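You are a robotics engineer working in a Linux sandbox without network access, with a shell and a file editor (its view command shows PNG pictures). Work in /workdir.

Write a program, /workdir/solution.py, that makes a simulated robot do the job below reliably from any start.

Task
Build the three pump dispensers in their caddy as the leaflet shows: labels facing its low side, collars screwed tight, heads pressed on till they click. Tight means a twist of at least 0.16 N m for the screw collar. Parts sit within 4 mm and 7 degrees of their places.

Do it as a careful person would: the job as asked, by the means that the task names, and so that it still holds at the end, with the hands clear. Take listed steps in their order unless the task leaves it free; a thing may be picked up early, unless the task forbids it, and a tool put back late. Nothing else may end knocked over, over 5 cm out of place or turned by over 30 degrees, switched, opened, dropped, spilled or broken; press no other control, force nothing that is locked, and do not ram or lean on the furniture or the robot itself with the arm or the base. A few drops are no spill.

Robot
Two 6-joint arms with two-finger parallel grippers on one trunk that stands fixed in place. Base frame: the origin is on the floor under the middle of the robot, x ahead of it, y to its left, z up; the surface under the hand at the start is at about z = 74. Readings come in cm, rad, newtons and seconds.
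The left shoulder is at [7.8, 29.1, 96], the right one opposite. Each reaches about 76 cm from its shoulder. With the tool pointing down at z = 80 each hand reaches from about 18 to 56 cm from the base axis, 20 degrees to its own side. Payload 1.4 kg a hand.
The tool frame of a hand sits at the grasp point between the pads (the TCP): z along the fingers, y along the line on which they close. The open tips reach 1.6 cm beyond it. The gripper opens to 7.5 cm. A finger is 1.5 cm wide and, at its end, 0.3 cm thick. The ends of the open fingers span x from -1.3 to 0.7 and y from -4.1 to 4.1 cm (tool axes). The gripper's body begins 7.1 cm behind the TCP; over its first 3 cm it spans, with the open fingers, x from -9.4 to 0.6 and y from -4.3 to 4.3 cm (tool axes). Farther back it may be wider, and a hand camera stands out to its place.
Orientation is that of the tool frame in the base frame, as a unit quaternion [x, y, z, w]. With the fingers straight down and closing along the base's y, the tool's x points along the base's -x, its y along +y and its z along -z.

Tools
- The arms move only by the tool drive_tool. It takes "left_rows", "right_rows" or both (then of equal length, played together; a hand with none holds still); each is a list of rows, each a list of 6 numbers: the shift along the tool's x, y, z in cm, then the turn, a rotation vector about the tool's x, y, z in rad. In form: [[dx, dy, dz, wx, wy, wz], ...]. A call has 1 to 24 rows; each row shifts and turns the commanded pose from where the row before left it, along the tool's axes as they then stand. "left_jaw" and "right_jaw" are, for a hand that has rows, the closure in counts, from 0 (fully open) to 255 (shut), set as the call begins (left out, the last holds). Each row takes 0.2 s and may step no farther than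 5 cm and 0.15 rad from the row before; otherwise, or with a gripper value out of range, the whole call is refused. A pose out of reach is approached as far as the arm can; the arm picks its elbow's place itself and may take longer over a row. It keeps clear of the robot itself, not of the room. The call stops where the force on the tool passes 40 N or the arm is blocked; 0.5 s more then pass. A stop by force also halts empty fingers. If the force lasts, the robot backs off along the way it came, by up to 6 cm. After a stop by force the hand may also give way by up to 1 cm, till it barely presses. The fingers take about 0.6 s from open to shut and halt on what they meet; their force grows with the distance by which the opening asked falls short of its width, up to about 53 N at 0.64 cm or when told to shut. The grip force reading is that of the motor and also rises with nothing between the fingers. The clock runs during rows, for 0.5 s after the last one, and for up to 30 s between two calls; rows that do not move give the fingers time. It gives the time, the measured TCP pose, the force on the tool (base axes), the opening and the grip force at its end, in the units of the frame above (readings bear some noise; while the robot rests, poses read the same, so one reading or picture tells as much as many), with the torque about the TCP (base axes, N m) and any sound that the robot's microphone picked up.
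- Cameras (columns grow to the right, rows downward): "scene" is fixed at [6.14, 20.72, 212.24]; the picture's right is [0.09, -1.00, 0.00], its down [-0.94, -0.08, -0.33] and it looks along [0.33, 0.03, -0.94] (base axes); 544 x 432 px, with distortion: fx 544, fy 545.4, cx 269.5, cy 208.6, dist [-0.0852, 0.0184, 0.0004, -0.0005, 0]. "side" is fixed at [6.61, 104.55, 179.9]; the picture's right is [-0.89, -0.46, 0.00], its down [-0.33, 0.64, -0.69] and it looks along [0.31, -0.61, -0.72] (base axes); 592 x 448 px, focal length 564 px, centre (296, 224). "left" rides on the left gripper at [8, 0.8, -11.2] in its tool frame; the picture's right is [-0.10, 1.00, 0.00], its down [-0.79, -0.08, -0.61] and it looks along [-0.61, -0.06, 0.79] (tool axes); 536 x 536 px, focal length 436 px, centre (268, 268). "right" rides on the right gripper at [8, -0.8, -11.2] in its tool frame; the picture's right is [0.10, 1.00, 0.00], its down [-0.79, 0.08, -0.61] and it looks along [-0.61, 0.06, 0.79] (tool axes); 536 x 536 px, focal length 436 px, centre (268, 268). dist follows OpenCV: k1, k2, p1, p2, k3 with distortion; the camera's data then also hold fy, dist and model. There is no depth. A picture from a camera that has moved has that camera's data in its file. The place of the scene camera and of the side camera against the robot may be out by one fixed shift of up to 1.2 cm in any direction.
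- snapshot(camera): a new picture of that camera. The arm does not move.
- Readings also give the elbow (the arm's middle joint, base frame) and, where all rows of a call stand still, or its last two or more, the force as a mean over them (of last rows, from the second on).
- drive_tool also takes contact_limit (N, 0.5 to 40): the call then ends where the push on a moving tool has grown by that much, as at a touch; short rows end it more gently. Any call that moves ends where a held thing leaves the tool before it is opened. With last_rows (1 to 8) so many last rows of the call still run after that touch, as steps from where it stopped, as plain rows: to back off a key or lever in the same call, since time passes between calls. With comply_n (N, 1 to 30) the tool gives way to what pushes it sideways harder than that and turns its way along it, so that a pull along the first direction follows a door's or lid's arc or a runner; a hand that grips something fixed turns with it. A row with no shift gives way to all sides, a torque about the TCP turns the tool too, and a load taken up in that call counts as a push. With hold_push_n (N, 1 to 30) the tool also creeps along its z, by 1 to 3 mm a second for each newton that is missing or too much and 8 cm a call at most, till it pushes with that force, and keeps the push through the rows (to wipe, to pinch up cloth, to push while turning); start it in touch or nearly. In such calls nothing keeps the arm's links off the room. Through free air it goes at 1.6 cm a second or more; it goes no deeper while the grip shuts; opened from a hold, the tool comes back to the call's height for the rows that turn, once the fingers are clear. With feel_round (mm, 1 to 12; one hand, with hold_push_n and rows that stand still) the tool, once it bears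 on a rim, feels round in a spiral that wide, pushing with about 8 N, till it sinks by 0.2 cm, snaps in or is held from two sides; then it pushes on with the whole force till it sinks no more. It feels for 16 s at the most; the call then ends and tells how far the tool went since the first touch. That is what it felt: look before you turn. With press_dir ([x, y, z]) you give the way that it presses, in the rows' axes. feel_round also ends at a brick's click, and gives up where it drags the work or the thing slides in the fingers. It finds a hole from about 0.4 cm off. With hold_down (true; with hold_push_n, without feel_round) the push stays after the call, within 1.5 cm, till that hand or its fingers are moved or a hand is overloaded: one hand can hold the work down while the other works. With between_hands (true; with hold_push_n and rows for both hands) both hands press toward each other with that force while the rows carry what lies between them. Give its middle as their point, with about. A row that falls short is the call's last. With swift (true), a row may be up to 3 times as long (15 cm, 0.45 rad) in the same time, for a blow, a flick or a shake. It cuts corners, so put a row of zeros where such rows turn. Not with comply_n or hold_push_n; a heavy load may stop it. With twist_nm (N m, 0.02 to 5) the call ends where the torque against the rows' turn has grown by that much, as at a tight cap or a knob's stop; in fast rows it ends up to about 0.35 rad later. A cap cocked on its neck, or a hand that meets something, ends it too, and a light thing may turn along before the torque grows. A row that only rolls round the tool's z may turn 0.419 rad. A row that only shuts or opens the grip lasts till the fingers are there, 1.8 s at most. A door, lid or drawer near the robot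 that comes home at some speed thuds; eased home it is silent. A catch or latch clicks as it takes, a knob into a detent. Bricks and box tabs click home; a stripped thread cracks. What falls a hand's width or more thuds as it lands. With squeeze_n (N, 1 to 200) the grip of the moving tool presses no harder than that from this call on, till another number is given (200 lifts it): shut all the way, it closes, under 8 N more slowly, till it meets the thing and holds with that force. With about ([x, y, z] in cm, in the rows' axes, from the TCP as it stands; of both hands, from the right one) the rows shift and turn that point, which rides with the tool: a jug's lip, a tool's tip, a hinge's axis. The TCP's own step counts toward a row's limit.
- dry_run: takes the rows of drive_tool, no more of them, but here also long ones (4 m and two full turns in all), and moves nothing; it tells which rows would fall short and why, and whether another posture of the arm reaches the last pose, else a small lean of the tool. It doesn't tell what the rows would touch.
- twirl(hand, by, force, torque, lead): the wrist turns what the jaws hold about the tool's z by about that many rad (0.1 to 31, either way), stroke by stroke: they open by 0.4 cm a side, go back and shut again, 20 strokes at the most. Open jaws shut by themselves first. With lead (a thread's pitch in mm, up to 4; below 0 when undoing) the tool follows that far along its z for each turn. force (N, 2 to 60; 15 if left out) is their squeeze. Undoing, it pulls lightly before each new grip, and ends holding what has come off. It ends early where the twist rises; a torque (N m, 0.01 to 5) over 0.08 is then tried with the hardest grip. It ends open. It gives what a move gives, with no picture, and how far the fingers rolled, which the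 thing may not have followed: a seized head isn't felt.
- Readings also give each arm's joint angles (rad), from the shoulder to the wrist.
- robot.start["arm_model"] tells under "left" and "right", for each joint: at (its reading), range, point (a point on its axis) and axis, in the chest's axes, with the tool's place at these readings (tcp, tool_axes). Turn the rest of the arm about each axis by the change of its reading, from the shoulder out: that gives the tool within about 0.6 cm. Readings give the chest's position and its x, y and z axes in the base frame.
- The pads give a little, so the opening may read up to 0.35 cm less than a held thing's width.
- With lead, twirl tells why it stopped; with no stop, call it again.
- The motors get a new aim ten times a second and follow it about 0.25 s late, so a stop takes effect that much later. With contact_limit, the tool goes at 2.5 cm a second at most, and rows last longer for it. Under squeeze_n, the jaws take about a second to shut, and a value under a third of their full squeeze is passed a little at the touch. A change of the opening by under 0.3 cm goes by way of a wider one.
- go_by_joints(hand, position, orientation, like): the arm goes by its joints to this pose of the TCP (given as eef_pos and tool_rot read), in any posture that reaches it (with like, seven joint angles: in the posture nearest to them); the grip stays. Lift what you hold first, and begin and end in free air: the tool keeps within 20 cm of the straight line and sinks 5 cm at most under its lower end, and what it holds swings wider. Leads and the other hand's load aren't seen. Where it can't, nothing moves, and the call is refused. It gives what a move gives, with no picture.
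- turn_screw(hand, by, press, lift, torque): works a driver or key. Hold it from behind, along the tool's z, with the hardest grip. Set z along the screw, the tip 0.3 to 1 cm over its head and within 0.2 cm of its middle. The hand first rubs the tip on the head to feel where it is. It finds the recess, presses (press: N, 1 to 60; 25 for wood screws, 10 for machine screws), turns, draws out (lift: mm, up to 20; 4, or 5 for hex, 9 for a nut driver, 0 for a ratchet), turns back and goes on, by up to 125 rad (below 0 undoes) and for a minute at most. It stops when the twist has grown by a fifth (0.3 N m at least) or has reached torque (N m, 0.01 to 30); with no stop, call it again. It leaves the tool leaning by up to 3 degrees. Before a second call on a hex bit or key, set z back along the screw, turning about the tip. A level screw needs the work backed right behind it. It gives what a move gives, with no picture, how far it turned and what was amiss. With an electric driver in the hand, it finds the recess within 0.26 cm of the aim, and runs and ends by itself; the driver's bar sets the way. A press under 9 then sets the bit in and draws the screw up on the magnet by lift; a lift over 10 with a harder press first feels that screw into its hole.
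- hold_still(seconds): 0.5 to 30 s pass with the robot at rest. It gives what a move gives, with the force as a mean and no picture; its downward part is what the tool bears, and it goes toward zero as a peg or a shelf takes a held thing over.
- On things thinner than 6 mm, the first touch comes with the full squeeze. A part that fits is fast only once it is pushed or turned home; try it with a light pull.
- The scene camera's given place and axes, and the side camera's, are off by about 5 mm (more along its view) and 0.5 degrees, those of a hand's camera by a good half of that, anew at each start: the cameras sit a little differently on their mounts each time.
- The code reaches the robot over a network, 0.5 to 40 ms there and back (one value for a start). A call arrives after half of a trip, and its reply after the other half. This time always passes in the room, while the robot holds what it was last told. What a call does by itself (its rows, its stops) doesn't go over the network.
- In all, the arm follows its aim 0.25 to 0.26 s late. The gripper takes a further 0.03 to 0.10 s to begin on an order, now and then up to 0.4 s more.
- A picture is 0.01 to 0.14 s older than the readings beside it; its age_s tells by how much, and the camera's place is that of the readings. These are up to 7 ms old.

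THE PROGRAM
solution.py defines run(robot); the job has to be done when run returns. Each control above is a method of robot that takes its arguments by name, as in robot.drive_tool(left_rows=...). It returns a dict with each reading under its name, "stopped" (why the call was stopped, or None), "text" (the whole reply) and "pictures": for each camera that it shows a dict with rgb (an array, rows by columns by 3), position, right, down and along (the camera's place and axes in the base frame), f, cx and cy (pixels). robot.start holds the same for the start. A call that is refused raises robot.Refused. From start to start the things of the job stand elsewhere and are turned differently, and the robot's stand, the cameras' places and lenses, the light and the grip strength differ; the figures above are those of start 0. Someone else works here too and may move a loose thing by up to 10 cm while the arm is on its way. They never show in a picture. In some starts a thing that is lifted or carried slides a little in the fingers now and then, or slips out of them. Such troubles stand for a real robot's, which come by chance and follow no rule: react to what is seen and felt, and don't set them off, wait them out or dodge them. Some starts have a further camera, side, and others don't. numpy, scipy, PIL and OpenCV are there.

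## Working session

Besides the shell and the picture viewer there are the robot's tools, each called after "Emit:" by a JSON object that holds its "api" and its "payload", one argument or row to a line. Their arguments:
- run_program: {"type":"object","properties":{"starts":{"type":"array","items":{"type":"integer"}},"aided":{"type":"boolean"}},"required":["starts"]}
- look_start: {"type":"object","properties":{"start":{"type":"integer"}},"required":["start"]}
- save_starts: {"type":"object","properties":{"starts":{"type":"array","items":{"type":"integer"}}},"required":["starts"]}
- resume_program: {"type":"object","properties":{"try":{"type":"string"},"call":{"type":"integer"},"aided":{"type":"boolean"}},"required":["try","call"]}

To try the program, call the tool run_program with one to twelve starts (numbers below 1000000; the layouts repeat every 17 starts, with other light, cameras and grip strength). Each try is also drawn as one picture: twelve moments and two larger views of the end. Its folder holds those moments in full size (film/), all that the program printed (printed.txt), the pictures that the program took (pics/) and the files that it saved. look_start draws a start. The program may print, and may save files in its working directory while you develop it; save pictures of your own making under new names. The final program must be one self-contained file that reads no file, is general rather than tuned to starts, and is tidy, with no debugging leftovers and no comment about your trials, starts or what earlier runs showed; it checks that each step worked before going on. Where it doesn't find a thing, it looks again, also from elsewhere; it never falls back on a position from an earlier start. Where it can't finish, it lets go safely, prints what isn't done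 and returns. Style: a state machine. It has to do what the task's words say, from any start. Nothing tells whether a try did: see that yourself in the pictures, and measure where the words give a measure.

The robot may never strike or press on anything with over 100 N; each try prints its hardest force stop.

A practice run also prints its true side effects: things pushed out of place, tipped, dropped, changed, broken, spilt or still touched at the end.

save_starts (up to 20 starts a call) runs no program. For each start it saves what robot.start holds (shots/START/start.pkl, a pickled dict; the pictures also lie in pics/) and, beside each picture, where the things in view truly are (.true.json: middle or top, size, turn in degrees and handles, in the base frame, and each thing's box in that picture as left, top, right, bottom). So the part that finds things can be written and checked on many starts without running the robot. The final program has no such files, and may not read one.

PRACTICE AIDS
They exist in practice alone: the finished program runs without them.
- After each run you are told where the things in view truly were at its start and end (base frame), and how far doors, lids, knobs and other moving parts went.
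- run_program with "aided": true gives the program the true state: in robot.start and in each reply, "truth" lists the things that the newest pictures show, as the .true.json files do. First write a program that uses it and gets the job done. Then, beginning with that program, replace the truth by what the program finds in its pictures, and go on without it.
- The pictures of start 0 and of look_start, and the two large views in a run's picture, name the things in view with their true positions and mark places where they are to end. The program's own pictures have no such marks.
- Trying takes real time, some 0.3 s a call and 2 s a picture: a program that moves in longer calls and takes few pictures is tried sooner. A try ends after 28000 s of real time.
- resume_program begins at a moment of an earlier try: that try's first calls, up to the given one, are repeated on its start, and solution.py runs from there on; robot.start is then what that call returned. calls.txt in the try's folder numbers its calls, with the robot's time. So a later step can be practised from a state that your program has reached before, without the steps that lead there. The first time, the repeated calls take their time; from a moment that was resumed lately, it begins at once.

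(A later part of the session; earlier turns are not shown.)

```bash
cd /workdir; cat src/p5*.py
```

```text
# ------------------------------------------------------------------------------------- world

KINDS = ('green', 'blue', 'seal', 'caddy', 'brown', 'rack', 'collar', 'head', 'pump', 'leaflet')
ON_TABLE = spread(1., .01, .001, .2)
FALLEN = spread(1., .05, .04, .2)
IN_HAND = np.array([.08, .02, .08, .006, .008, .02])


class Sighting:
    """The part of a thing's outline that a picture should show."""

    def __init__(self, thing, points, normals, share):
        self.thing, self.points, self.normals, self.share = thing, points, normals, share


class Scenery:
    """Bodies and arms as they stand before one camera, to tell what hides what."""

    def __init__(self, view, bodies, arms, x):
        self.view = view
        self.pieces = [(body, piece, T) for body in bodies for T in [body.at(x)]
                       for piece in body.shape.pieces]
        self.middles = np.array([apply(T, piece.middle) for _, piece, T in self.pieces]) - view.p
        self.radii = np.array([piece.radius for _, piece, _ in self.pieces]) + .12
        self.balls = np.reshape([arm.balls[0] for arm in arms], (-1, 3)) - view.p
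        self.ball_radii = np.ravel([arm.balls[1] for arm in arms])

    def mask(self, border):
        """Pixels that show the bodies, the arms or the picture's rim."""
        view = self.view
        mask = np.ones(view.size[::-1], np.float32)
        mask[1:-1, 1:-1] = 0
        for _, piece, T in self.pieces:
            corners = apply(T, piece.points)
            if view.depth(corners).min() > .5:
                pixels = np.clip(view.project(corners), -9999, 9999).astype(np.int32)
                cv2.fillConvexPoly(mask, cv2.convexHull(pixels), 1)
        for centre, radius in zip(self.balls + view.p, self.ball_radii):
            if view.depth(centre) > radius:
                pixel = tuple(int(v) for v in view.project(centre))
                cv2.circle(mask, pixel, int(radius * view.scale(centre)), 1, -1)
        return cv2.dilate(mask, np.ones((2 * border + 1,) * 2))

    def hides(self, points, colour, owner=None):
        """Which points lie out of view, behind another body or before one of their own colour."""
        rays = points - self.view.p
        lengths = (rays * rays).sum(1)[:, None]
        along = np.clip(rays @ self.balls.T / lengths, 0, 1)
        miss = (self.balls ** 2).sum(1) - 2 * along * (rays @ self.balls.T) + along ** 2 * lengths
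        bad = (miss < self.ball_radii ** 2).any(1) | ~self.view.inside(self.view.project(points))
        miss = (self.middles ** 2).sum(1) - np.maximum(rays @ self.middles.T, 0) ** 2 / lengths
        for k in np.flatnonzero((miss < self.radii ** 2).any(0)):
            body, piece, T = self.pieces[k]
            if body is not owner:
                entry = piece.hit((self.view.p - T[:3, 3]) @ T[:3, :3], rays @ T[:3, :3], .12)
                bad |= entry < (np.inf if body.shape.colour == colour else 1)
        return bad


class Study:
    """Fits the outlines of all known things to one picture."""

    def __init__(self, world, name, picture):
        self.world, self.picture, self.camera = world, picture, world.cameras[name]
        self.x, self.P = world.belief.x, world.belief.P
        self.qualities, self.firmness, self.shares = {}, {}, {}
        self.photo = Photo(picture['rgb'], self.table_colour(name), name in SIDES)

    @property
    def view(self):
        return View(self.picture, self.camera.at(self.x))

    @property
    def bodies(self):
        return self.world.bodies(self.camera)

    @property
    def clear(self):
        return [thing for thing, quality in self.qualities.items() if quality > .45]

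    @property
    def missing(self):
        return [thing for thing, share in self.shares.items()
                if share > .6 and self.qualities.get(thing, 0) < .35]

    def scenery(self, bodies):
        arms = [tool for tool in self.world.tools.values() if tool is not self.camera.parent]
        return Scenery(self.view, bodies, arms, self.x)

    def table_colour(self, name):
        """The commonest colour where the picture should show the table round the parts."""
        view = self.view
        columns, rows = grid(np.arange(4, view.size[0], 10), np.arange(4, view.size[1], 10))
        spots = view.on_level(np.c_[columns, rows], TABLE)
        anchors = [t.p for t in self.world.things if t.located and t.root() is t]
        near = norm(spots[:, None] - np.array(anchors or [(42, 5, TABLE), (42, 40, TABLE)]), axis=2)
        use = (near.min(1) < 20) & (self.scenery(self.bodies).mask(3)[rows, columns] == 0)
        if use.sum() > 40 or name not in self.world.table_colours:
            pixels = self.picture['rgb'][rows, columns]
            self.world.table_colours[name] = commonest_colour(pixels[use] if use.any() else pixels)
        return self.world.table_colours[name]

    def sight(self, things):
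        view, scenery, sightings = self.view, self.scenery(self.bodies), []
        for thing in things:
            T = thing.at(self.x)
            middle = apply(T, thing.shape.middle)
            scale = view.scale(middle)
            if view.depth(middle) < 3 or not view.inside(view.project(middle),
                                                         -1.5 * thing.shape.radius * scale):
                continue
            points, normals = outline(thing.shape, T, view, np.clip(.12 * scale, 1., 3.))
            shown = ~scenery.hides(apply(T, points), thing.shape.colour, thing)
            if thing.kind == 'finger':
                shown &= points[:, 2] > -4.5
            if shown.sum() >= min(40, max(12, .35 * len(shown))):
                share = max(shown.mean(), shown.sum() / 100 * (thing.kind == 'pump'))
                sightings.append(Sighting(thing, points[shown], normals[shown], share))
        return sightings

    def measure(self, sighting):
        """View, Jacobian, points in the base frame and slopes of a sighting at the present state."""
        (T, J), (eye, J_eye) = sighting.thing.frame(self.x), self.camera.frame(self.x)
        view, points = View(self.picture, eye), apply(T, sighting.points)
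        return view, J - J_eye, points, view.slopes(points, sighting.normals)

    def roughly(self, sighting, blocked):
        """Searches for an outline as far off as it may be, and moves the state toward it."""
        thing = sighting.thing
        view, J, points, _ = self.measure(sighting)
        middle = points.mean(0)
        rows = view.slopes(np.array([middle, middle]), np.eye(2))
        slack = 1.5 + .15 * view.scale(middle)
        doubt = rows @ J @ self.P @ J.T @ rows.T + slack ** 2 * np.eye(2)
        window = min(3.5 * math.sqrt(np.linalg.eigvalsh(doubt)[1]), 90)
        shifts, scores = self.photo.search(thing.shape.colour, view.project(points), sighting.normals,
                                           window, 0 * blocked if thing.kind == 'finger' else blocked)
        odds = np.einsum('ij,jk,ik->i', shifts, np.linalg.inv(doubt), shifts)
        best = (scores - .008 * odds).argmax()
        if scores[best] < .25:
            return False
        strengths, ways = np.linalg.eigh(sighting.normals.T @ sighting.normals / len(points))
        weights = np.minimum(4 * strengths, 1) ** 2 / (slack + window / 14) ** 2
        evidence = Evidence([(J, ways.T @ rows, ways.T @ shifts[best], weights)])
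        self.x, self.P = evidence.fuse(self.x, self.P, self.x)
        return True

    def finely(self, sightings, reaches):
        """One round of the fit to the edges, from the state that was known before the picture."""
        groups, scales = [], []
        for sighting, reach in zip(sightings, reaches):
            view, J, points, rows = self.measure(sighting)
            errors, clear = self.photo.edges(sighting.thing.shape.colour, view.project(points),
                                             sighting.normals, reach)
            noise = math.hypot(.4, .03 * view.scale(points.mean(0)))
            agreeing = (clear > .3) & (abs(errors) < 2 * noise)
            chance = .2 * (sighting.thing.shape.colour in self.photo.glossy)
            self.qualities[sighting.thing] = (agreeing.mean() - chance) / (1 - chance)
            across = (sighting.normals @ np.linalg.eigh(sighting.normals.T @ sighting.normals)[1]) ** 2
            self.firmness[sighting.thing] = (agreeing @ across / across.sum(0)).min()
            groups.append((J, rows, errors, clear * min(1., 30 / len(points)) / noise ** 2))
            scales.append(max(.6 * reach, 2 * noise))
        around = self.x
        for narrowing in (1., .7, .5):
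            weighed = []
            for (J, rows, errors, weights), scale in zip(groups, scales):
                left = (errors - rows @ (J @ (self.x - around))) / (narrowing * scale)
                weighed.append((J, rows, errors, weights / (1 + left ** 2) ** 2))
            belief = self.world.belief
            self.x, self.P = Evidence(weighed, BLEED).fuse(belief.x, belief.P, around)

    def match(self):
        """Fits all that the picture should show."""
        belief, tool = self.world.belief, self.camera.parent
        self.x, self.P, self.qualities, self.firmness = belief.x, belief.P, {}, {}
        hand = [tool.palm, *tool.fingers.values()] if tool else []
        things = [t for t in self.world.things if t.located and t.kind != 'leaflet']
        if tool and tool.opening > 1.5 and not any(t.parent is tool for t in things):
            things = hand[1:] + things
        blocked = self.scenery(hand or [self.world.trunk]).mask(3)
        expected = self.sight(things)
        self.shares = {s.thing: s.share for s in expected}
        found = [s.thing for s in expected if self.roughly(s, blocked)]
        for _ in range(3):
            sightings = self.sight(found)
            if not sightings:
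                break
            reaches = []
            for sighting in sightings:
                _, J, _, rows = self.measure(sighting)
                doubt = np.einsum('ij,jk,ik->i', rows, J @ self.P @ J.T, rows).max()
                reaches.append(np.clip(2 * math.sqrt(doubt), 4, 12))
            while max(reaches) > 4:
                self.finely(sightings, reaches)
                reaches = np.maximum(.6 * np.array(reaches), 4)
            self.finely(sightings, reaches)
            sightings = self.sight(found) or sightings
            self.qualities = {}
            for _ in range(2):
                self.finely(sightings, [2.5] * len(sightings))
            found = [s.thing for s in sightings if self.qualities[s.thing] > .35]
            if len(found) == len(sightings):
                return
        if not found:
            self.x, self.P, self.qualities = belief.x, belief.P, {}

    def reconsider(self, part):
        """Takes a part to have slid in the fingers, or in its place, if it then fits better."""
        belief, faint = self.world.belief, part.shape.colour == 'white'
        for slide, swing in ((1.5, 0), (1, 1), (3, 3)):
            firm = self.firmness.get(part, 0)
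            if firm > (.65 if faint else .8):
                return
            before = belief.P.copy(), self.x, self.P, self.qualities, self.firmness
            part.unsettle(slide, swing)
            self.match()
            if self.firmness.get(part, 0) < max(firm + (.2 if faint else .15), .5):
                belief.P, self.x, self.P, self.qualities, self.firmness = before
            elif swing:
                return
            else:
                belief.x, belief.P = self.x, self.P

    # ---- what the outline alone doesn't tell

    def label_vote(self, bottle):
        """Above 0 if the faces that should bear labels are light in the middle, and no others."""
        view, scenery, vote = self.view, self.scenery(self.bodies), 0.
        x, z = grid(np.linspace(-1.1, 1.1, 5), (3.3, 4.7, 5.4, 6.1, 6.9, 7.6, 8.8))
        for face in range(4):
            T = bottle.at(self.x) @ standing((0, 0, 0), face * math.pi / 2)
            points = apply(T, np.c_[x, 0 * x - 2.55, z])
            ray = points.mean(0) - view.p
            facing = T[:3, 1] @ ray / norm(ray)
            if facing > .2 and not scenery.hides(points, None, bottle).any():
                light = sample(self.photo.light, view.project(points)).reshape(5, -1).mean(0)
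                contrast = math.log(light[1:-1].mean() / light[[0, -1]].mean())
                weight = min(facing * view.scale(points.mean(0)) / 3, 1.5)
                vote += (-1) ** face * weight * np.clip((contrast - .3) / .2, -1, 1)
        return vote

    def side_vote(self, caddy):
        """Above 0 if the caddy fits better as it is than turned round."""
        scenery = self.scenery([b for b in self.bodies if b is not caddy])
        kept, turned = (self.settle(caddy.shape, caddy.at(self.x) @ standing((0, 0, 0), yaw), scenery)[0]
                        for yaw in (0, math.pi))
        return (kept - turned) / .15 if min(kept, turned) > .1 else 0.

    def nozzle_scores(self, head, yaws):
        """How well a dark bar with two sharp edges shows at each turn, and if it should show."""
        view, T = self.view, head.at(self.x)
        bars = np.linspace((0, -1.8, 1.66), (0, -4, 1.6), 10) @ np.swapaxes(turn(2, yaws), 1, 2)
        eye, points = apply(inverse(T), view.p), bars.reshape(-1, 3)
        shown = ~self.scenery(self.bodies).hides(apply(T, points), 'dark', head)
        for piece in head.shape.pieces[:2]:
            shown &= np.isinf(piece.hit(eye, points - eye, .15))
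        shown, pixels = shown.reshape(len(yaws), -1), view.project(apply(T, bars))
        across = (pixels[:, -1:] - pixels[:, :1])[..., ::-1] * (1, -1)
        across /= norm(across, axis=2, keepdims=True) + 1e-9
        widths = np.linspace(.3, .51, 4)[:, None, None, None] * view.scale(T[:3, 3])
        outer, inner = (sample(self.photo.light, [pixels + side * (widths + step) * across
                                                  for side in (1, -1)]) + .05 for step in (1.5, -1.5))
        bar = ramp((outer / inner).max(1).min(0), 1.1, 1.5) * sample(self.photo.map('dark'), pixels)
        return (shown * bar).sum(1) / np.maximum(shown.sum(1), 4), shown.sum(1) > 5

    def find_nozzle(self, head):
        """Turns a head the way in which its nozzle shows. Tells if it did."""
        yaws = wrap(np.radians(np.arange(0, 360, 2)))
        scores, shown = self.nozzle_scores(head, yaws)
        if scores.max() < .55:
            head.votes = float(self.qualities.get(head, 0) > .8) if shown[0] else head.votes
            return False
        best = yaws[(scores - .02 * abs(yaws)).argmax()]
        peak = np.maximum(scores - .6 * scores.max(), 0) * (abs(wrap(yaws - best)) < .3)
        yaw, head.votes = best + peak @ wrap(yaws - best) / peak.sum(), 1.
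        if abs(yaw) > .06:
            head.spin(yaw, .1)
        return abs(yaw) > .06

    def fit(self):
        """Matches the outlines, and once more if a close view shows a head turned otherwise."""
        self.match()
        heads = [t for t in self.shares if t.kind == 'head' and not isinstance(t.root(), Tool)]
        if self.camera.parent and any([self.find_nozzle(head) for head in heads]):
            self.match()

    # ---- things that aren't where they were, or were never seen

    def settle(self, shape, T, scenery):
        """Fits a shape that rests on the table by itself. Gives its quality and its pose."""
        view, quality = self.view, 0.
        scale = view.scale(T[:3, 3])
        for reach in np.maximum(np.array([.5, .2, 0]) * scale, 2):
            points, normals = outline(shape, T, view, np.clip(.15 * scale, 1., 4.))
            points, middle = apply(T, points), apply(T, shape.middle)
            shown = ~scenery.hides(points, shape.colour)
            if shown.sum() < max(12, .45 * len(shown)):
                return 0., T
            points, normals, share = points[shown], normals[shown], shown.mean()
            pixels = view.project(points)
            errors, clear = self.photo.edges(shape.colour, pixels, normals, reach)
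            rows = view.slopes(points, normals) @ twist_rows(EYE, middle)[:, [0, 1, 5]]
            weights = clear / (1 + (errors / (.6 * reach)) ** 2) ** 2
            step = np.linalg.solve((rows.T * weights) @ rows + np.diag([1, 1, 20.]),
                                   rows.T @ (weights * errors))
            T = standing(middle + (*step[:2], 0), step[2]) @ shift(-middle) @ T
            noise = math.hypot(.4, .03 * scale)
            agreeing = clear * np.exp(-((errors - rows @ step) / (2 * noise)) ** 2)
            ground = sample(self.photo.map('table'), pixels + normals * (2.5 + .4 * scale)).mean()
            quality = agreeing.mean() * ramp(ground, .05, .25) * ramp(share, 0, .7)
        return quality, T

    def guesses(self, shape, fall, pixel, blocked):
        """The likeliest poses of a shape that rests in this way on a patch of its colour."""
        view, found = self.view, []
        centre = view.on_level(pixel, apply(shape.resting(UP, 0, fall), shape.middle)[2])
        if not 15 < norm(centre[:2]) < 115:
            return []
        window = (.5 + .35 * shape.radius) * view.scale(centre)
        period = shape.period if abs(fall[2, 2]) > .99 else 2 * math.pi
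        for yaw in np.arange(0, period or .1, math.pi / 12):
            T = shape.resting(centre, yaw, fall)
            points, normals = outline(shape, T, view, 1 + window / 14)
            if len(points):
                shifts, scores = self.photo.search(shape.colour, view.project(apply(T, points)),
                                                   normals, window, blocked)
                moved = view.on_level(pixel + shifts[scores.argmax()], centre[2]) - centre
                found.append((scores.max(), shift(moved) @ T))
        found.sort(key=lambda guess: -guess[0])
        return [T for score, T in found[:2] if score > .25]

    def identify(self, kinds, pixel, scenery, blocked):
        """The kind and pose that best explain a patch of colour. Gives (quality, kind, pose)."""
        results = [(0., None, None)]
        for kind in kinds:
            shape = SHAPES[kind]
            falls = [EYE] * (kind != 'pump') + shape.falls * (kind in self.world.tumbled)
            starts = [T for fall in falls for T in self.guesses(shape, fall, pixel, blocked)]
            starts += [T @ standing((0, 0, 0), math.pi) for T in starts[:1] if kind == 'caddy']
            for T in starts:
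                quality, T = self.settle(shape, T, scenery)
                results.append((quality - .04 * (T[2, 2] < .9), kind, T))
        return max(results, key=lambda result: result[0])

    def overrules(self, thing, T, quality):
        """Whether a pose that was found anew replaces the one that a thing had."""
        if not thing.located:
            return True
        before = self.qualities.get(thing, 0)
        if thing.confirmed and not self.camera.parent:
            return norm(thing.middle - apply(T, thing.shape.middle)) > 2 and before < .5
        return quality > before + .05 and (
            before < .5 or thing.kind == 'head' and gap(thing.T, T)[1] > .4)

    def discover(self):
        """Looks for parts on the table that the fit doesn't explain. Tells if it placed any."""
        view, world, changed = self.view, self.world, False
        kept = {t for t in self.bodies if t.root() is not t or t.kind in ('leaflet', 'trunk')
                or self.qualities.get(t, 0) > .8}
        for kinds in (('green',), ('blue',), ('caddy',), ('rack',), ('brown',), ('seal',),
                      ('collar', 'head'), ('pump',)):
            if all(t in kept for t in world.things if t.kind in kinds):
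                continue
            scenery = self.scenery([b for b in self.bodies if b in kept
                                    or b.kind not in kinds and self.qualities.get(b, 0) > .5])
            blocked = scenery.mask(1)
            shape = SHAPES[kinds[0]]
            mask = ((self.photo.map(shape.colour) > .5) & (blocked == 0)).astype(np.uint8)
            mask = cv2.morphologyEx(mask, cv2.MORPH_CLOSE, np.ones((3, 3)))
            _, _, stats, pixels = cv2.connectedComponentsWithStats(mask)
            for area, pixel in sorted(zip(stats[1:, 4], pixels[1:]), key=lambda blob: -blob[0])[:16]:
                scale = view.scale(view.on_level(pixel, TABLE + max(shape.middle[2], 1)))
                if shape.radius * scale < 3.5 or not .15 < area / scale ** 2 / shape.area < 5:
                    continue
                quality, kind, T = self.identify(kinds, pixel, scenery, blocked)
                thing = quality > .5 and world.owner(kind, T, kept, self.qualities)
                if thing and self.overrules(thing, T, quality):
                    world.stand(thing, T)
                    self.x[thing.cells], self.qualities[thing], changed = 0, quality, True
                if thing:
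                    kept.add(thing)
        return changed

    def find_leaflet(self):
        """The leaflet is the board of paper whose lower edges border on the table."""
        view, table = self.view, self.photo.map('table')
        rise = np.array([0, .507, .862])
        marks = [((x, 0, 0), rise, (0, -1.5, 0)) for x in np.linspace(-20, 20, 14)]
        marks += [(side * 21.2 * EYE[0] + up * rise, -side * EYE[0], 1.8 * side * EYE[0])
                  for side in (1, -1) for up in (1, 3, 5, 7, 9, 11, 13)]
        edge, inward, outward = (np.array(column, float) for column in zip(*marks))
        paper = cv2.dilate(cv2.blur(self.photo.map('paper'), (3, 3)), np.ones((3, 3)))
        x, y = grid(np.arange(0, 100.), np.arange(-60, 100.))
        spots = np.c_[x, y, 0 * x + TABLE][np.hypot(x, y) > 50]
        pixels = view.project(spots)[None]
        rim = np.prod([sample(cv2.blur(m, (9, 9)), pixels)[0] for m in (paper, table)], 0)
        spots, best = spots[(rim > .1) & view.inside(pixels[0])], (0, None)
        for yaw in np.radians(np.arange(-170, -9, 3)) if len(spots) else ():
            inner, outer = (view.project(spots[:, None] + points @ turn(2, yaw).T)
                            for points in (edge + inward, edge + outward))
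            found = sample(paper, inner) * sample(table, outer) * view.inside(outer)
            scores = found[:, :14].mean(1) * found[:, 14:].mean(1)
            if scores.max() > best[0]:
                best = scores.max(), standing(spots[scores.argmax()], yaw)
        return best


class World:
    """All that is known of the room."""

    def __init__(self, robot):
        self.robot, self.belief = robot, Belief()
        self.tools = {side: Tool(self.belief, side) for side in SIDES}
        self.things = [Thing(self.belief, kind) for kind in KINDS
                       for _ in range(3 if kind in ('seal', 'pump', 'collar', 'head') else 1)]
        self.trunk = Thing(self.belief, 'trunk', TRUNK)
        self.trunk.located = True
        self.cameras, self.table_colours, self.leaflet_score = {}, {}, .25
        self.tumbled, self.footprints, self.let_go = set(), [], None
        for name, picture in robot.start['pictures'].items():
            axes = np.array([picture['right'], picture['down'], picture['along']], float).T
            left, _, right = np.linalg.svd(axes)
            T, parent = pose(left @ right, picture['position']), self.tools.get(name)
            if parent:
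                T = inverse(read_pose(robot.start, name)) @ T
            deviations = [.35, .2, .4, .006, .006, .006] if parent else [.9] * 3 + [.01] * 3
            self.cameras[name] = Node(self.belief, parent, T, np.array(deviations))

    def all(self, kind):
        return [t for t in self.things if t.kind == kind]

    def one(self, kind):
        return self.all(kind)[0]

    def bodies(self, camera):
        """All that may hide something from this camera."""
        hands = [b for tool in self.tools.values() for b in (tool.palm, *tool.fingers.values())]
        lenses = [tool.lens for tool in self.tools.values() if tool is not camera.parent]
        return [t for t in self.things if t.located] + hands + lenses + [self.trunk]

    def owner(self, kind, T, taken, qualities):
        """Which thing of this kind most likely is the one seen at T."""
        def rank(thing):
            if not thing.located:
                return 20
            away = norm(thing.middle - apply(T, thing.shape.middle))
            if away > 2.5 and qualities.get(thing, 0) > .5:
                return math.inf
            return away if away < 2.5 or thing.doubted else 20 + away if away < 13 else math.inf
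        free = [t for t in self.all(kind) if t not in taken and rank(t) < math.inf]
        return min(free, key=rank, default=None)

    def stand(self, thing, T):
        """Takes a thing to rest on the table at T, in place of whatever was thought there."""
        middle = apply(T, thing.shape.middle)
        for other in self.things:
            if other.located and other.root() is other and norm(other.middle - middle) < 1.8:
                other.located = False
        if not any(other.located and other.parent is thing for other in self.things):
            thing.votes = 0.
        elif gap(thing.T, T)[1] > math.pi / 2:
            T = T @ standing((0, 0, 0), math.pi)
        thing.put(None, T, ON_TABLE if T[2, 2] > .99 else FALLEN)
        thing.confirmed, thing.viewpoints = False, thing.viewpoints[-2:]
        if thing.kind == 'rack':
            for pump, x in zip(self.all('pump'), RACK_HOLES):
                if not pump.located and 'pump' not in self.tumbled:
                    pump.put(thing, shift((x, 0, RACK_TOP)), spread(.08, .02, .008, 0))

    def take(self, part, tool, grip):
        """The pads centre a part and set its axis square to the line on which they close."""
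        held = inverse(tool.T) @ part.T
        axis, middle = held[:3, 2], apply(held, apply(grip, PAD))
        squared = pose(rotation(np.cross(axis, axis * (1, 0, 1))), middle * (1, 0, 1))
        part.put(tool, squared @ shift(-middle) @ held, IN_HAND)

    def lose(self, thing):
        """Gives up a thing's place. From now on its kind may lie on the table in any way."""
        thing.attach(None, np.zeros(6))
        thing.located = thing.fitted = False
        self.tumbled.add(thing.kind)

    def look(self, name, picture=None, seek=False):
        """Takes a picture and learns from it. Gives the study that was made of it.

        It seeks things anew if told to, or if a hand's camera misses one that it should show.
        """
        picture = picture or self.robot.snapshot(camera=name)['pictures'][name]
        study = Study(self, name, picture)
        study.fit()
        for thing in study.shares:
            if thing.kind != 'finger' and (isinstance(thing.parent, Tool) or thing is self.let_go):
                study.reconsider(thing)
        if name not in SIDES and self.leaflet_score < .5:
            score, T = study.find_leaflet()
            if score > self.leaflet_score:
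                self.leaflet_score = score
                self.one('leaflet').put(None, T, np.zeros(6))
        if (seek or any(t.root() is t for t in study.missing)) and study.discover():
            study.fit()
        self.belief.x, self.belief.P = study.x, study.P
        for thing in study.missing:
            thing.doubted |= name in SIDES or thing.root() is thing
        for thing in study.clear:
            thing.doubted = False
            if name in SIDES:
                self.confirm(thing, study)
        return study

    def confirm(self, thing, study):
        """Notes what a close view tells beyond a thing's pose."""
        if thing.root() is thing and not thing.confirmed and thing.kind != 'leaflet':
            self.footprints += list(apply(thing.T, thing.shape.points[::5])[:, :2])
        thing.confirmed = True
        if thing.kind in AMBIGUITIES and thing.votes < 4:
            thing.votes += (study.side_vote if thing.kind == 'caddy' else study.label_vote)(thing)
            if thing.votes < 0:
                thing.spin(AMBIGUITIES[thing.kind])
                thing.votes = -thing.votes


def read_pose(reply, side):
    R = Rotation.from_quat(reply[side + '_tool_rot']).as_matrix()
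    return pose(R, reply[side + '_eef_pos'])


def read_joints(reply, side):
    return np.delete(np.array(reply[side + '_joint angles'], float), 2)
```

```bash
cd /workdir; cat src/p6*.py
```

```text
# ------------------------------------------------------------------------------------ motion

# How far each joint may come to rest from its aim, and how they do so together in a straight arm.
SCATTER = np.array([1.5, 2.5, 5, 4, 1.5, 3]) * 1e-3
STRETCHED = np.array([0, -.02, .04, -.02, 0, 0])
LEVERS = np.array([55., 55, 50, 27, 22, 14])
SUBSETS = np.array(list(itertools.product((0., 1.), repeat=6)))
FAR = 6.
FINGER_BALLS = np.array([
    (.1, .15, 1.2, .35), (0, .3, .3, .5), (-1, .3, .3, .5), (0, .4, -.8, .55), (-1.3, .4, -.8, .6),
    (-2.3, .4, -1.2, .6), (-.2, .7, -2.3, .8), (-1.7, .7, -2.3, .8), (-3.2, .6, -2.6, .8),
    (-.5, 1.1, -4, 1.1), (-2.5, 1.1, -4, 1.1), (-4.6, 1, -4.3, 1.1), (-.8, 1.4, -6, 1.4),
    (-3.2, 1.4, -6, 1.4), (-5.6, 1.4, -6, 1.4), (-8, 1.4, -6.3, 1.4)])
PALM_BALLS = np.array([(x, y, -8.3, 1.9) for x in (-8, -4.4, -.8) for y in (-3, 0, 3)]
                      + [(-4.4, 0, -12, 3.2), (2, 0, -12.3, 1.8), (5.3, 0, -12.3, 1.8),
                         (9, 0, -12, 2.7)])


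def shape_balls(shape, T):
    """Rows of centre and radius of balls that roughly fill a shape at T."""
    balls = []
    for piece in shape.pieces:
        long = piece.half.argmax()
        radius = max(.5, 1.15 * np.delete(piece.half, long).max())
        span = max(0., piece.half[long] - .7 * radius)
        for along in np.linspace(-span, span, 1 + min(5, math.ceil(2 * span / radius))):
            balls.append((*apply(T, piece.middle + along * EYE[long]), radius))
    return np.array(balls)


def hand_balls(opening, loads=()):
    """Balls of the hand and of loads (shape, pose), in the tool's frame."""
    finger = FINGER_BALLS + (0, opening / 2, 0, 0)
    return np.vstack([finger, finger * (1, -1, 1, 1), PALM_BALLS,
                      *(shape_balls(shape, T) for shape, T in loads)])


def carried(T, balls):
    """Centres of a hand's balls at each of its poses."""
    return balls[:, :3] @ np.swapaxes(T[:, :3, :3], 1, 2) + T[:, None, :3, 3]


def within_limits(q, margin=.04):
    return np.all((q > LOWEST + margin) & (q < HIGHEST - margin), -1)


def ball_gaps(centres, radii, others, other_radii):
    """Least gap between two sets of balls, for each posture."""
    squares = ((centres ** 2).sum(-1)[..., :, None] + (others ** 2).sum(-1)[..., None, :]
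               - 2 * centres @ np.swapaxes(others, -1, -2))
    return (np.sqrt(abs(squares)) - radii[:, None] - other_radii).min((-1, -2))


class Room:
    """What one arm has to keep clear of."""

    def __init__(self, arm, ignore=(), other_arm=True):
        self.arm, self.tool, world = arm, arm.tool, arm.world
        self.blocks = [(piece, inverse(T), apply(T, piece.middle), 1.5 * (thing is world.trunk))
                       for thing in [*world.things, world.trunk]
                       if thing.located and thing.root() is not self.tool and thing not in ignore
                       for T in [thing.T] for piece in thing.shape.blocks]
        self.other = None
        if other_arm:
            hand = hand_balls(arm.other.tool.opening)
            centres, radii = arm.other.tool.balls
            self.other = (np.vstack([centres, apply(arm.other.tool.T, hand[:, :3])]),
                          np.r_[radii, hand[:, 3]])

    def clearance(self, q, hand, table=True):
        """Least gap, up to FAR, for postures (n, 6) and the hand's balls. Below 0: they touch."""
        gaps = np.full(len(q), -FAR)
        valid = within_limits(q, -.02)
        if not valid.any():
            return gaps
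        T = self.tool.pose_at(q[valid])
        arm, arm_radii = self.tool.arm_balls(q[valid])
        outer = carried(T, hand)
        centres, radii = np.hstack([arm[:, 2:], outer]), np.r_[arm_radii[2:], hand[:, 3]]
        points, sizes = centres.reshape(-1, 3), np.tile(radii, len(T))
        free = np.minimum(points[:, 2] - TABLE - sizes if table else sizes + FAR, FAR)
        squares = (points ** 2).sum(1)
        for piece, back, middle, bonus in self.blocks:
            near = np.flatnonzero(squares - 2 * points @ middle + middle @ middle
                                  < (piece.radius + FAR + 4) ** 2)
            if len(near):
                free[near] = np.minimum(free[near], piece.distance(apply(back, points[near]))
                                        - sizes[near] + bonus)
        free = np.minimum(free.reshape(len(T), -1).min(1), self.arm.trunk_gaps(q[valid], hand))
        if self.other:
            free = np.minimum(free, ball_gaps(centres, radii, *self.other) - 1)
        own = ball_gaps(outer, hand[:, 3], arm[:, :11], arm_radii[:11])
        gaps[valid] = np.where(own < 0, np.minimum(own, free), free)
        return gaps


class Route:
    """Searches for a way between two postures by straight legs in the joints' space."""

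    def __init__(self, arm, goal, margin, steady):
        self.tool, self.random, self.margin, self.steady = arm.tool, arm.random, margin, steady
        self.room, self.hand = Room(arm), arm.balls()
        self.ends = np.array([arm.tool.q, goal])
        self.poses = self.tool.pose_at(self.ends)
        self.gaps = self.room.clearance(self.ends, self.hand)

    def allows(self, q):
        """The margin holds everywhere but near the two ends, where the gap may only grow."""
        T = self.tool.pose_at(q)
        away = norm(T[:, None, :3, 3] - self.poses[:, :3, 3], axis=2)
        needed = np.minimum((self.gaps - .2 + .2 * away).min(1), self.margin)
        allowed = self.room.clearance(q, self.hand) >= needed
        if self.steady:
            up = self.poses[:, 2, :3]
            allowed &= (T[:, 2, :3] @ up.T).max(1) > min(.95, up[0] @ up[1])
        return allowed

    def joins(self, a, b):
        shares = np.linspace(0, 1, 3 + int(norm((b - a) * LEVERS) / 1.3))[1:-1, None]
        return self.allows(a + shares * (b - a)).all()

    def stops(self, count):
        """Free postures on the way, the shortest detours first."""
        random, (start, goal) = self.random, self.ends
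        shares = np.clip(random.uniform(-.3, 1.3, (count, 1)), 0, 1)
        sizes = random.uniform(.1, 1, (count, 1))
        middles = start + shares * (goal - start)
        T = self.tool.pose_at(middles)
        T[::2] = [blend(*self.poses, share) for share in shares[::2, 0]]
        T[:, :3, 3] += sizes * (random.normal(0, 10, (count, 3)) + 18 * UP)
        q = np.vstack([self.tool.joints_for(T), middles + sizes * random.normal(0, .5, (count, 6))])
        q = q[within_limits(q)]
        q = q[self.allows(q)]
        return q[np.argsort(norm((q[:, None] - self.ends) * LEVERS, axis=2).sum(1))]

    def find(self):
        start, goal = self.ends
        if self.joins(start, goal):
            return [goal]
        outward, inward = [], []
        stops = self.stops(400)
        for q in [*stops[:90:3], *stops[90::8]]:
            first, last = self.joins(start, q), self.joins(q, goal)
            if first and last:
                return [q, goal]
            outward += [q] * bool(first)
            inward += [q] * bool(last)
        pairs = list(itertools.product(outward, inward))
        for k in self.random.permutation(len(pairs))[:120]:
            if self.joins(*pairs[k]):
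                return [*pairs[k], goal]
        return None


class Arm:
    """Drives one hand. It keeps the commanded posture and learns how far the joints trail it."""

    def __init__(self, world, side):
        self.world, self.side, self.tool = world, side, world.tools[side]
        self.random = np.random.default_rng(0)
        self.other = self.reply = None
        self.sounds, self.caution = '', 0.
        self.aim, self.adrift = read_joints(world.robot.start, side), False
        self.trail = np.c_[np.zeros(6), FRICTION]
        self.trail_doubt = np.tile(np.diag([.004, .003]) ** 2, (6, 1, 1))

    @property
    def load(self):
        return next((t for t in self.world.things if t.located and t.parent is self.tool), None)

    @property
    def force(self):
        return np.array(self.reply[self.side + '_force'])

    def balls(self):
        loads = [(self.load.shape, self.load.local())] if self.load else []
        return hand_balls(self.tool.opening, loads)

    def view_from(self, q):
        picture, camera = self.world.robot.start['pictures'][self.side], self.world.cameras[self.side]
        return View(picture, self.tool.pose_at(q) @ camera.local())

    def trunk_gaps(self, q, hand):
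        """The robot keeps a hand off its trunk by the commanded pose, not by the true one."""
        T, gaps = forward(self.tool.sign, q + self.trail[:, 0]), np.full(len(q), FAR)
        near = np.flatnonzero(T[:, 0, 3] < 42)
        if len(near):
            points = carried(T[near], hand).reshape(-1, 3)
            away = np.min([piece.distance(points) for piece in TRUNK.pieces], 0)
            gaps[near] = np.minimum((away.reshape(len(near), -1) - hand[:, 3]).min(1) + .5, FAR)
        return gaps

    def read(self, reply):
        self.reply, q = reply, read_joints(reply, self.side)
        self.tool.update(q, self.aim - q, reply[self.side + '_opening'])

    def command(self, aims, **options):
        """Plays commanded postures, one to a row. Gives the reason if the robot stopped."""
        steps = []
        for aim in aims:
            before = steps[-1] if steps else self.aim
            distance, angle = gap(*forward(self.tool.sign, np.array([before, aim])))
            count = 1 + int(max(distance / 4.5, angle / .135))
            steps += [before + (aim - before) * (k + 1) / count for k in range(count)]
        for first in range(0, len(steps), 24):
            part = np.clip([self.aim, *steps[first:first + 24]], LOWEST + .003, HIGHEST - .003)
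            T = forward(self.tool.sign, np.vstack([self.aim, part[1:]]))
            moves = inverse(T[:-1]) @ T[1:]
            rows = np.c_[moves[:, :3, 3], rotvec(moves[:, :3, :3])]
            reply = self.world.robot.drive_tool(**{self.side + '_rows': rows.tolist()}, **options)
            self.aim = read_joints(reply, self.side) if reply['stopped'] else part[-1]
            self.read(reply)
            self.other.read(reply)
            self.sounds += str(reply.get('heard') or '')
            short = 'out of reach' in reply['text']
            if short and not reply['stopped']:
                self.aim = self.tool.q + self.trail[:, 0]
            self.adrift |= short or bool(reply['stopped'])
            load = self.load
            if load and self.tool.opening < .6:
                self.world.lose(load)
                raise Slip('the %s slipped out of the %s hand' % (load.kind, self.side))
            if short:
                raise Setback('the %s arm fell short of its aim' % self.side)
            if 'leant on' in reply['text']:
                return 'it touched something'
            if reply['stopped']:
                return reply['stopped']
        return None

    def lead(self, path):
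        """Commands for a path, each joint ahead by as much as it trails, and the ways they go."""
        last, aims, ways = self.tool.q, [self.aim], np.zeros(6)
        for q in path:
            moving = abs(q - last) > 6e-4
            ways, last = np.where(moving, np.sign(q - last), ways), np.where(moving, q, last)
            aims.append(np.where(moving, q + self.trail[:, 0] + ways * self.trail[:, 1], aims[-1]))
        return aims[1:] + aims[-1:], ways

    def follow(self, path):
        """Goes along postures through free air."""
        start = self.tool.q
        for _ in range(3):
            aims, ways = self.lead(path)
            stopped = self.command(aims)
            if not stopped:
                return self.learn(ways, norm(self.tool.q - start))
            self.caution = min(self.caution + .3, 1.5)
            if norm(self.force) > 8 or 'blocked;' not in stopped:
                break
            path = path[norm((np.array(path) - self.tool.q) * LEVERS, axis=1).argmin():]
        raise Setback('the %s arm was stopped: %s' % (self.side, stopped))

    def work(self, path, **options):
        """Goes along postures in touch with something."""
        return self.command(self.lead(path)[0], **options)

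    def learn(self, ways, travel):
        """Kalman filter for each joint's sag and friction, from how far it trailed in free air."""
        lag = self.aim - self.tool.q
        self.trail_doubt += np.diag([.001 + .003 * min(travel, 1), .0003]) ** 2
        for j in np.flatnonzero(ways):
            row, doubt = np.array([1, ways[j]]), self.trail_doubt[j]
            gain = doubt @ row / (row @ doubt @ row + SCATTER[j] ** 2)
            self.trail[j] += gain * np.clip(lag[j] - row @ self.trail[j], -.012, .012)
            doubt -= np.outer(gain, row @ doubt)
        if (abs(lag) > 2 * FRICTION + .04).any() and norm(self.force) > 12:
            self.relax()
            raise Setback('the %s arm is held back' % self.side)
        self.adrift |= bool((abs(lag) > 2 * FRICTION + .06).any())

    def relax(self):
        """Takes the load off the joints."""
        self.command([self.tool.q + self.trail[:, 0]])

    def jaws(self, opening, squeeze=200):
        counts = np.interp(opening, (0, .99, 2.19, 4., 5.7, 7.5), (255, 220, 180, 120, 60, 0))
        self.command([self.aim] * 2, **{self.side + '_jaw': int(counts)}, squeeze_n=squeeze)

    def regain(self):
        """After a stop the commanded pose isn't known: this sets it anew. Needs free air."""
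        aim = np.clip(self.tool.q + self.trail[:, 0], LOWEST + .01, HIGHEST - .01)
        T = forward(self.tool.sign, aim)
        reply = self.world.robot.go_by_joints(
            hand=self.side, position=T[:3, 3].tolist(),
            orientation=Rotation.from_matrix(T[:3, :3]).as_quat().tolist(),
            like=np.insert(aim, 2, 0).tolist())
        self.aim, self.adrift = aim, False
        self.read(reply)

    def route(self, goal):
        """Stops on a way to a posture. A load stays upright if it can, and a bottle always."""
        load = self.load
        for margin, steady in ((2., load), (1.6, load), (1.2, load and load.kind in COLOURS)):
            stops = Route(self, goal, margin + self.caution + 2 * self.tool.doubt(), steady).find()
            if stops:
                return stops
        raise Setback('found no free way for the %s arm' % self.side)

    def travel(self, goal):
        """Goes round all obstacles to a posture."""
        if self.adrift:
            self.regain()
        stops = self.route(goal)
        path = []
        for a, b in zip([self.tool.q, *stops], stops):
            count = 1 + int(norm((b - a) * LEVERS) / (3.5 if self.load else 5.))
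            shares = np.linspace(0, 1, count + 1)[1:]
            path += [a + share * (b - a) for share in (shares + np.sin(shares * math.pi / 2) ** 2) / 2]
        self.follow(path)

    def postures(self, poses):
        q = self.tool.joints_for(poses, .5)
        gaps = self.trunk_gaps(np.reshape(q, (-1, 6)), hand_balls(self.tool.opening))
        if not within_limits(q, .003).all() or gaps[-1] < .2:
            raise Setback('a pose is out of reach of the %s arm' % self.side)
        return q

    def line(self, goal, step):
        """Postures along the straight way to a pose."""
        start = self.tool.T
        distance, angle = gap(start, goal)
        shares = np.linspace(0, 1, 2 + int(max(distance, 25 * angle) / step))[1:]
        return self.postures(np.array([blend(start, goal, share) for share in shares]))

    def glide(self, goal, step=1.5):
        self.follow(self.line(goal, step))

    def step_toward(self, goal, point, slack):
        """The move of some joints that should leave the least error, and the error as it is now.

        point is in the tool's frame. slack holds the errors that count as 1: its shifts and turns.
        """
        T = self.tool.T
        error = np.r_[apply(goal, point) - apply(T, point), rotvec(goal[:3, :3] @ T[:3, :3].T)]
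        error, J = error / slack, self.tool.twists(apply(T, point)) / slack[:, None]
        A = J * SUBSETS[:, None]
        moves = np.linalg.solve(np.swapaxes(A, 1, 2) @ A + 20 * np.eye(6), (error @ A)[..., None])
        left = ((error - (A @ moves)[..., 0]) ** 2).sum(1) + ((A * SCATTER) ** 2).sum((1, 2))
        left += ((A @ STRETCHED * ramp(self.tool.q[2], 1., .5)) ** 2).sum(1)
        return moves[1 + left[1:].argmin(), :, 0], norm(error)

    def settle(self, goal, point, slack, tries=7):
        """Creeps up on a pose. Gives the error that is left, as a multiple of the slack."""
        for attempt in range(tries + 1):
            move, error = self.step_toward(goal, point, slack)
            if error < 1 + .08 * attempt or attempt == tries:
                return error
            self.follow([self.tool.q + share * move for share in (.6, 1)])

    def strain(self, point, push):
        """By how much the joints give way when that point pushes down."""
        return -push * self.tool.twists(point)[2] / 100 / STIFFNESS
```

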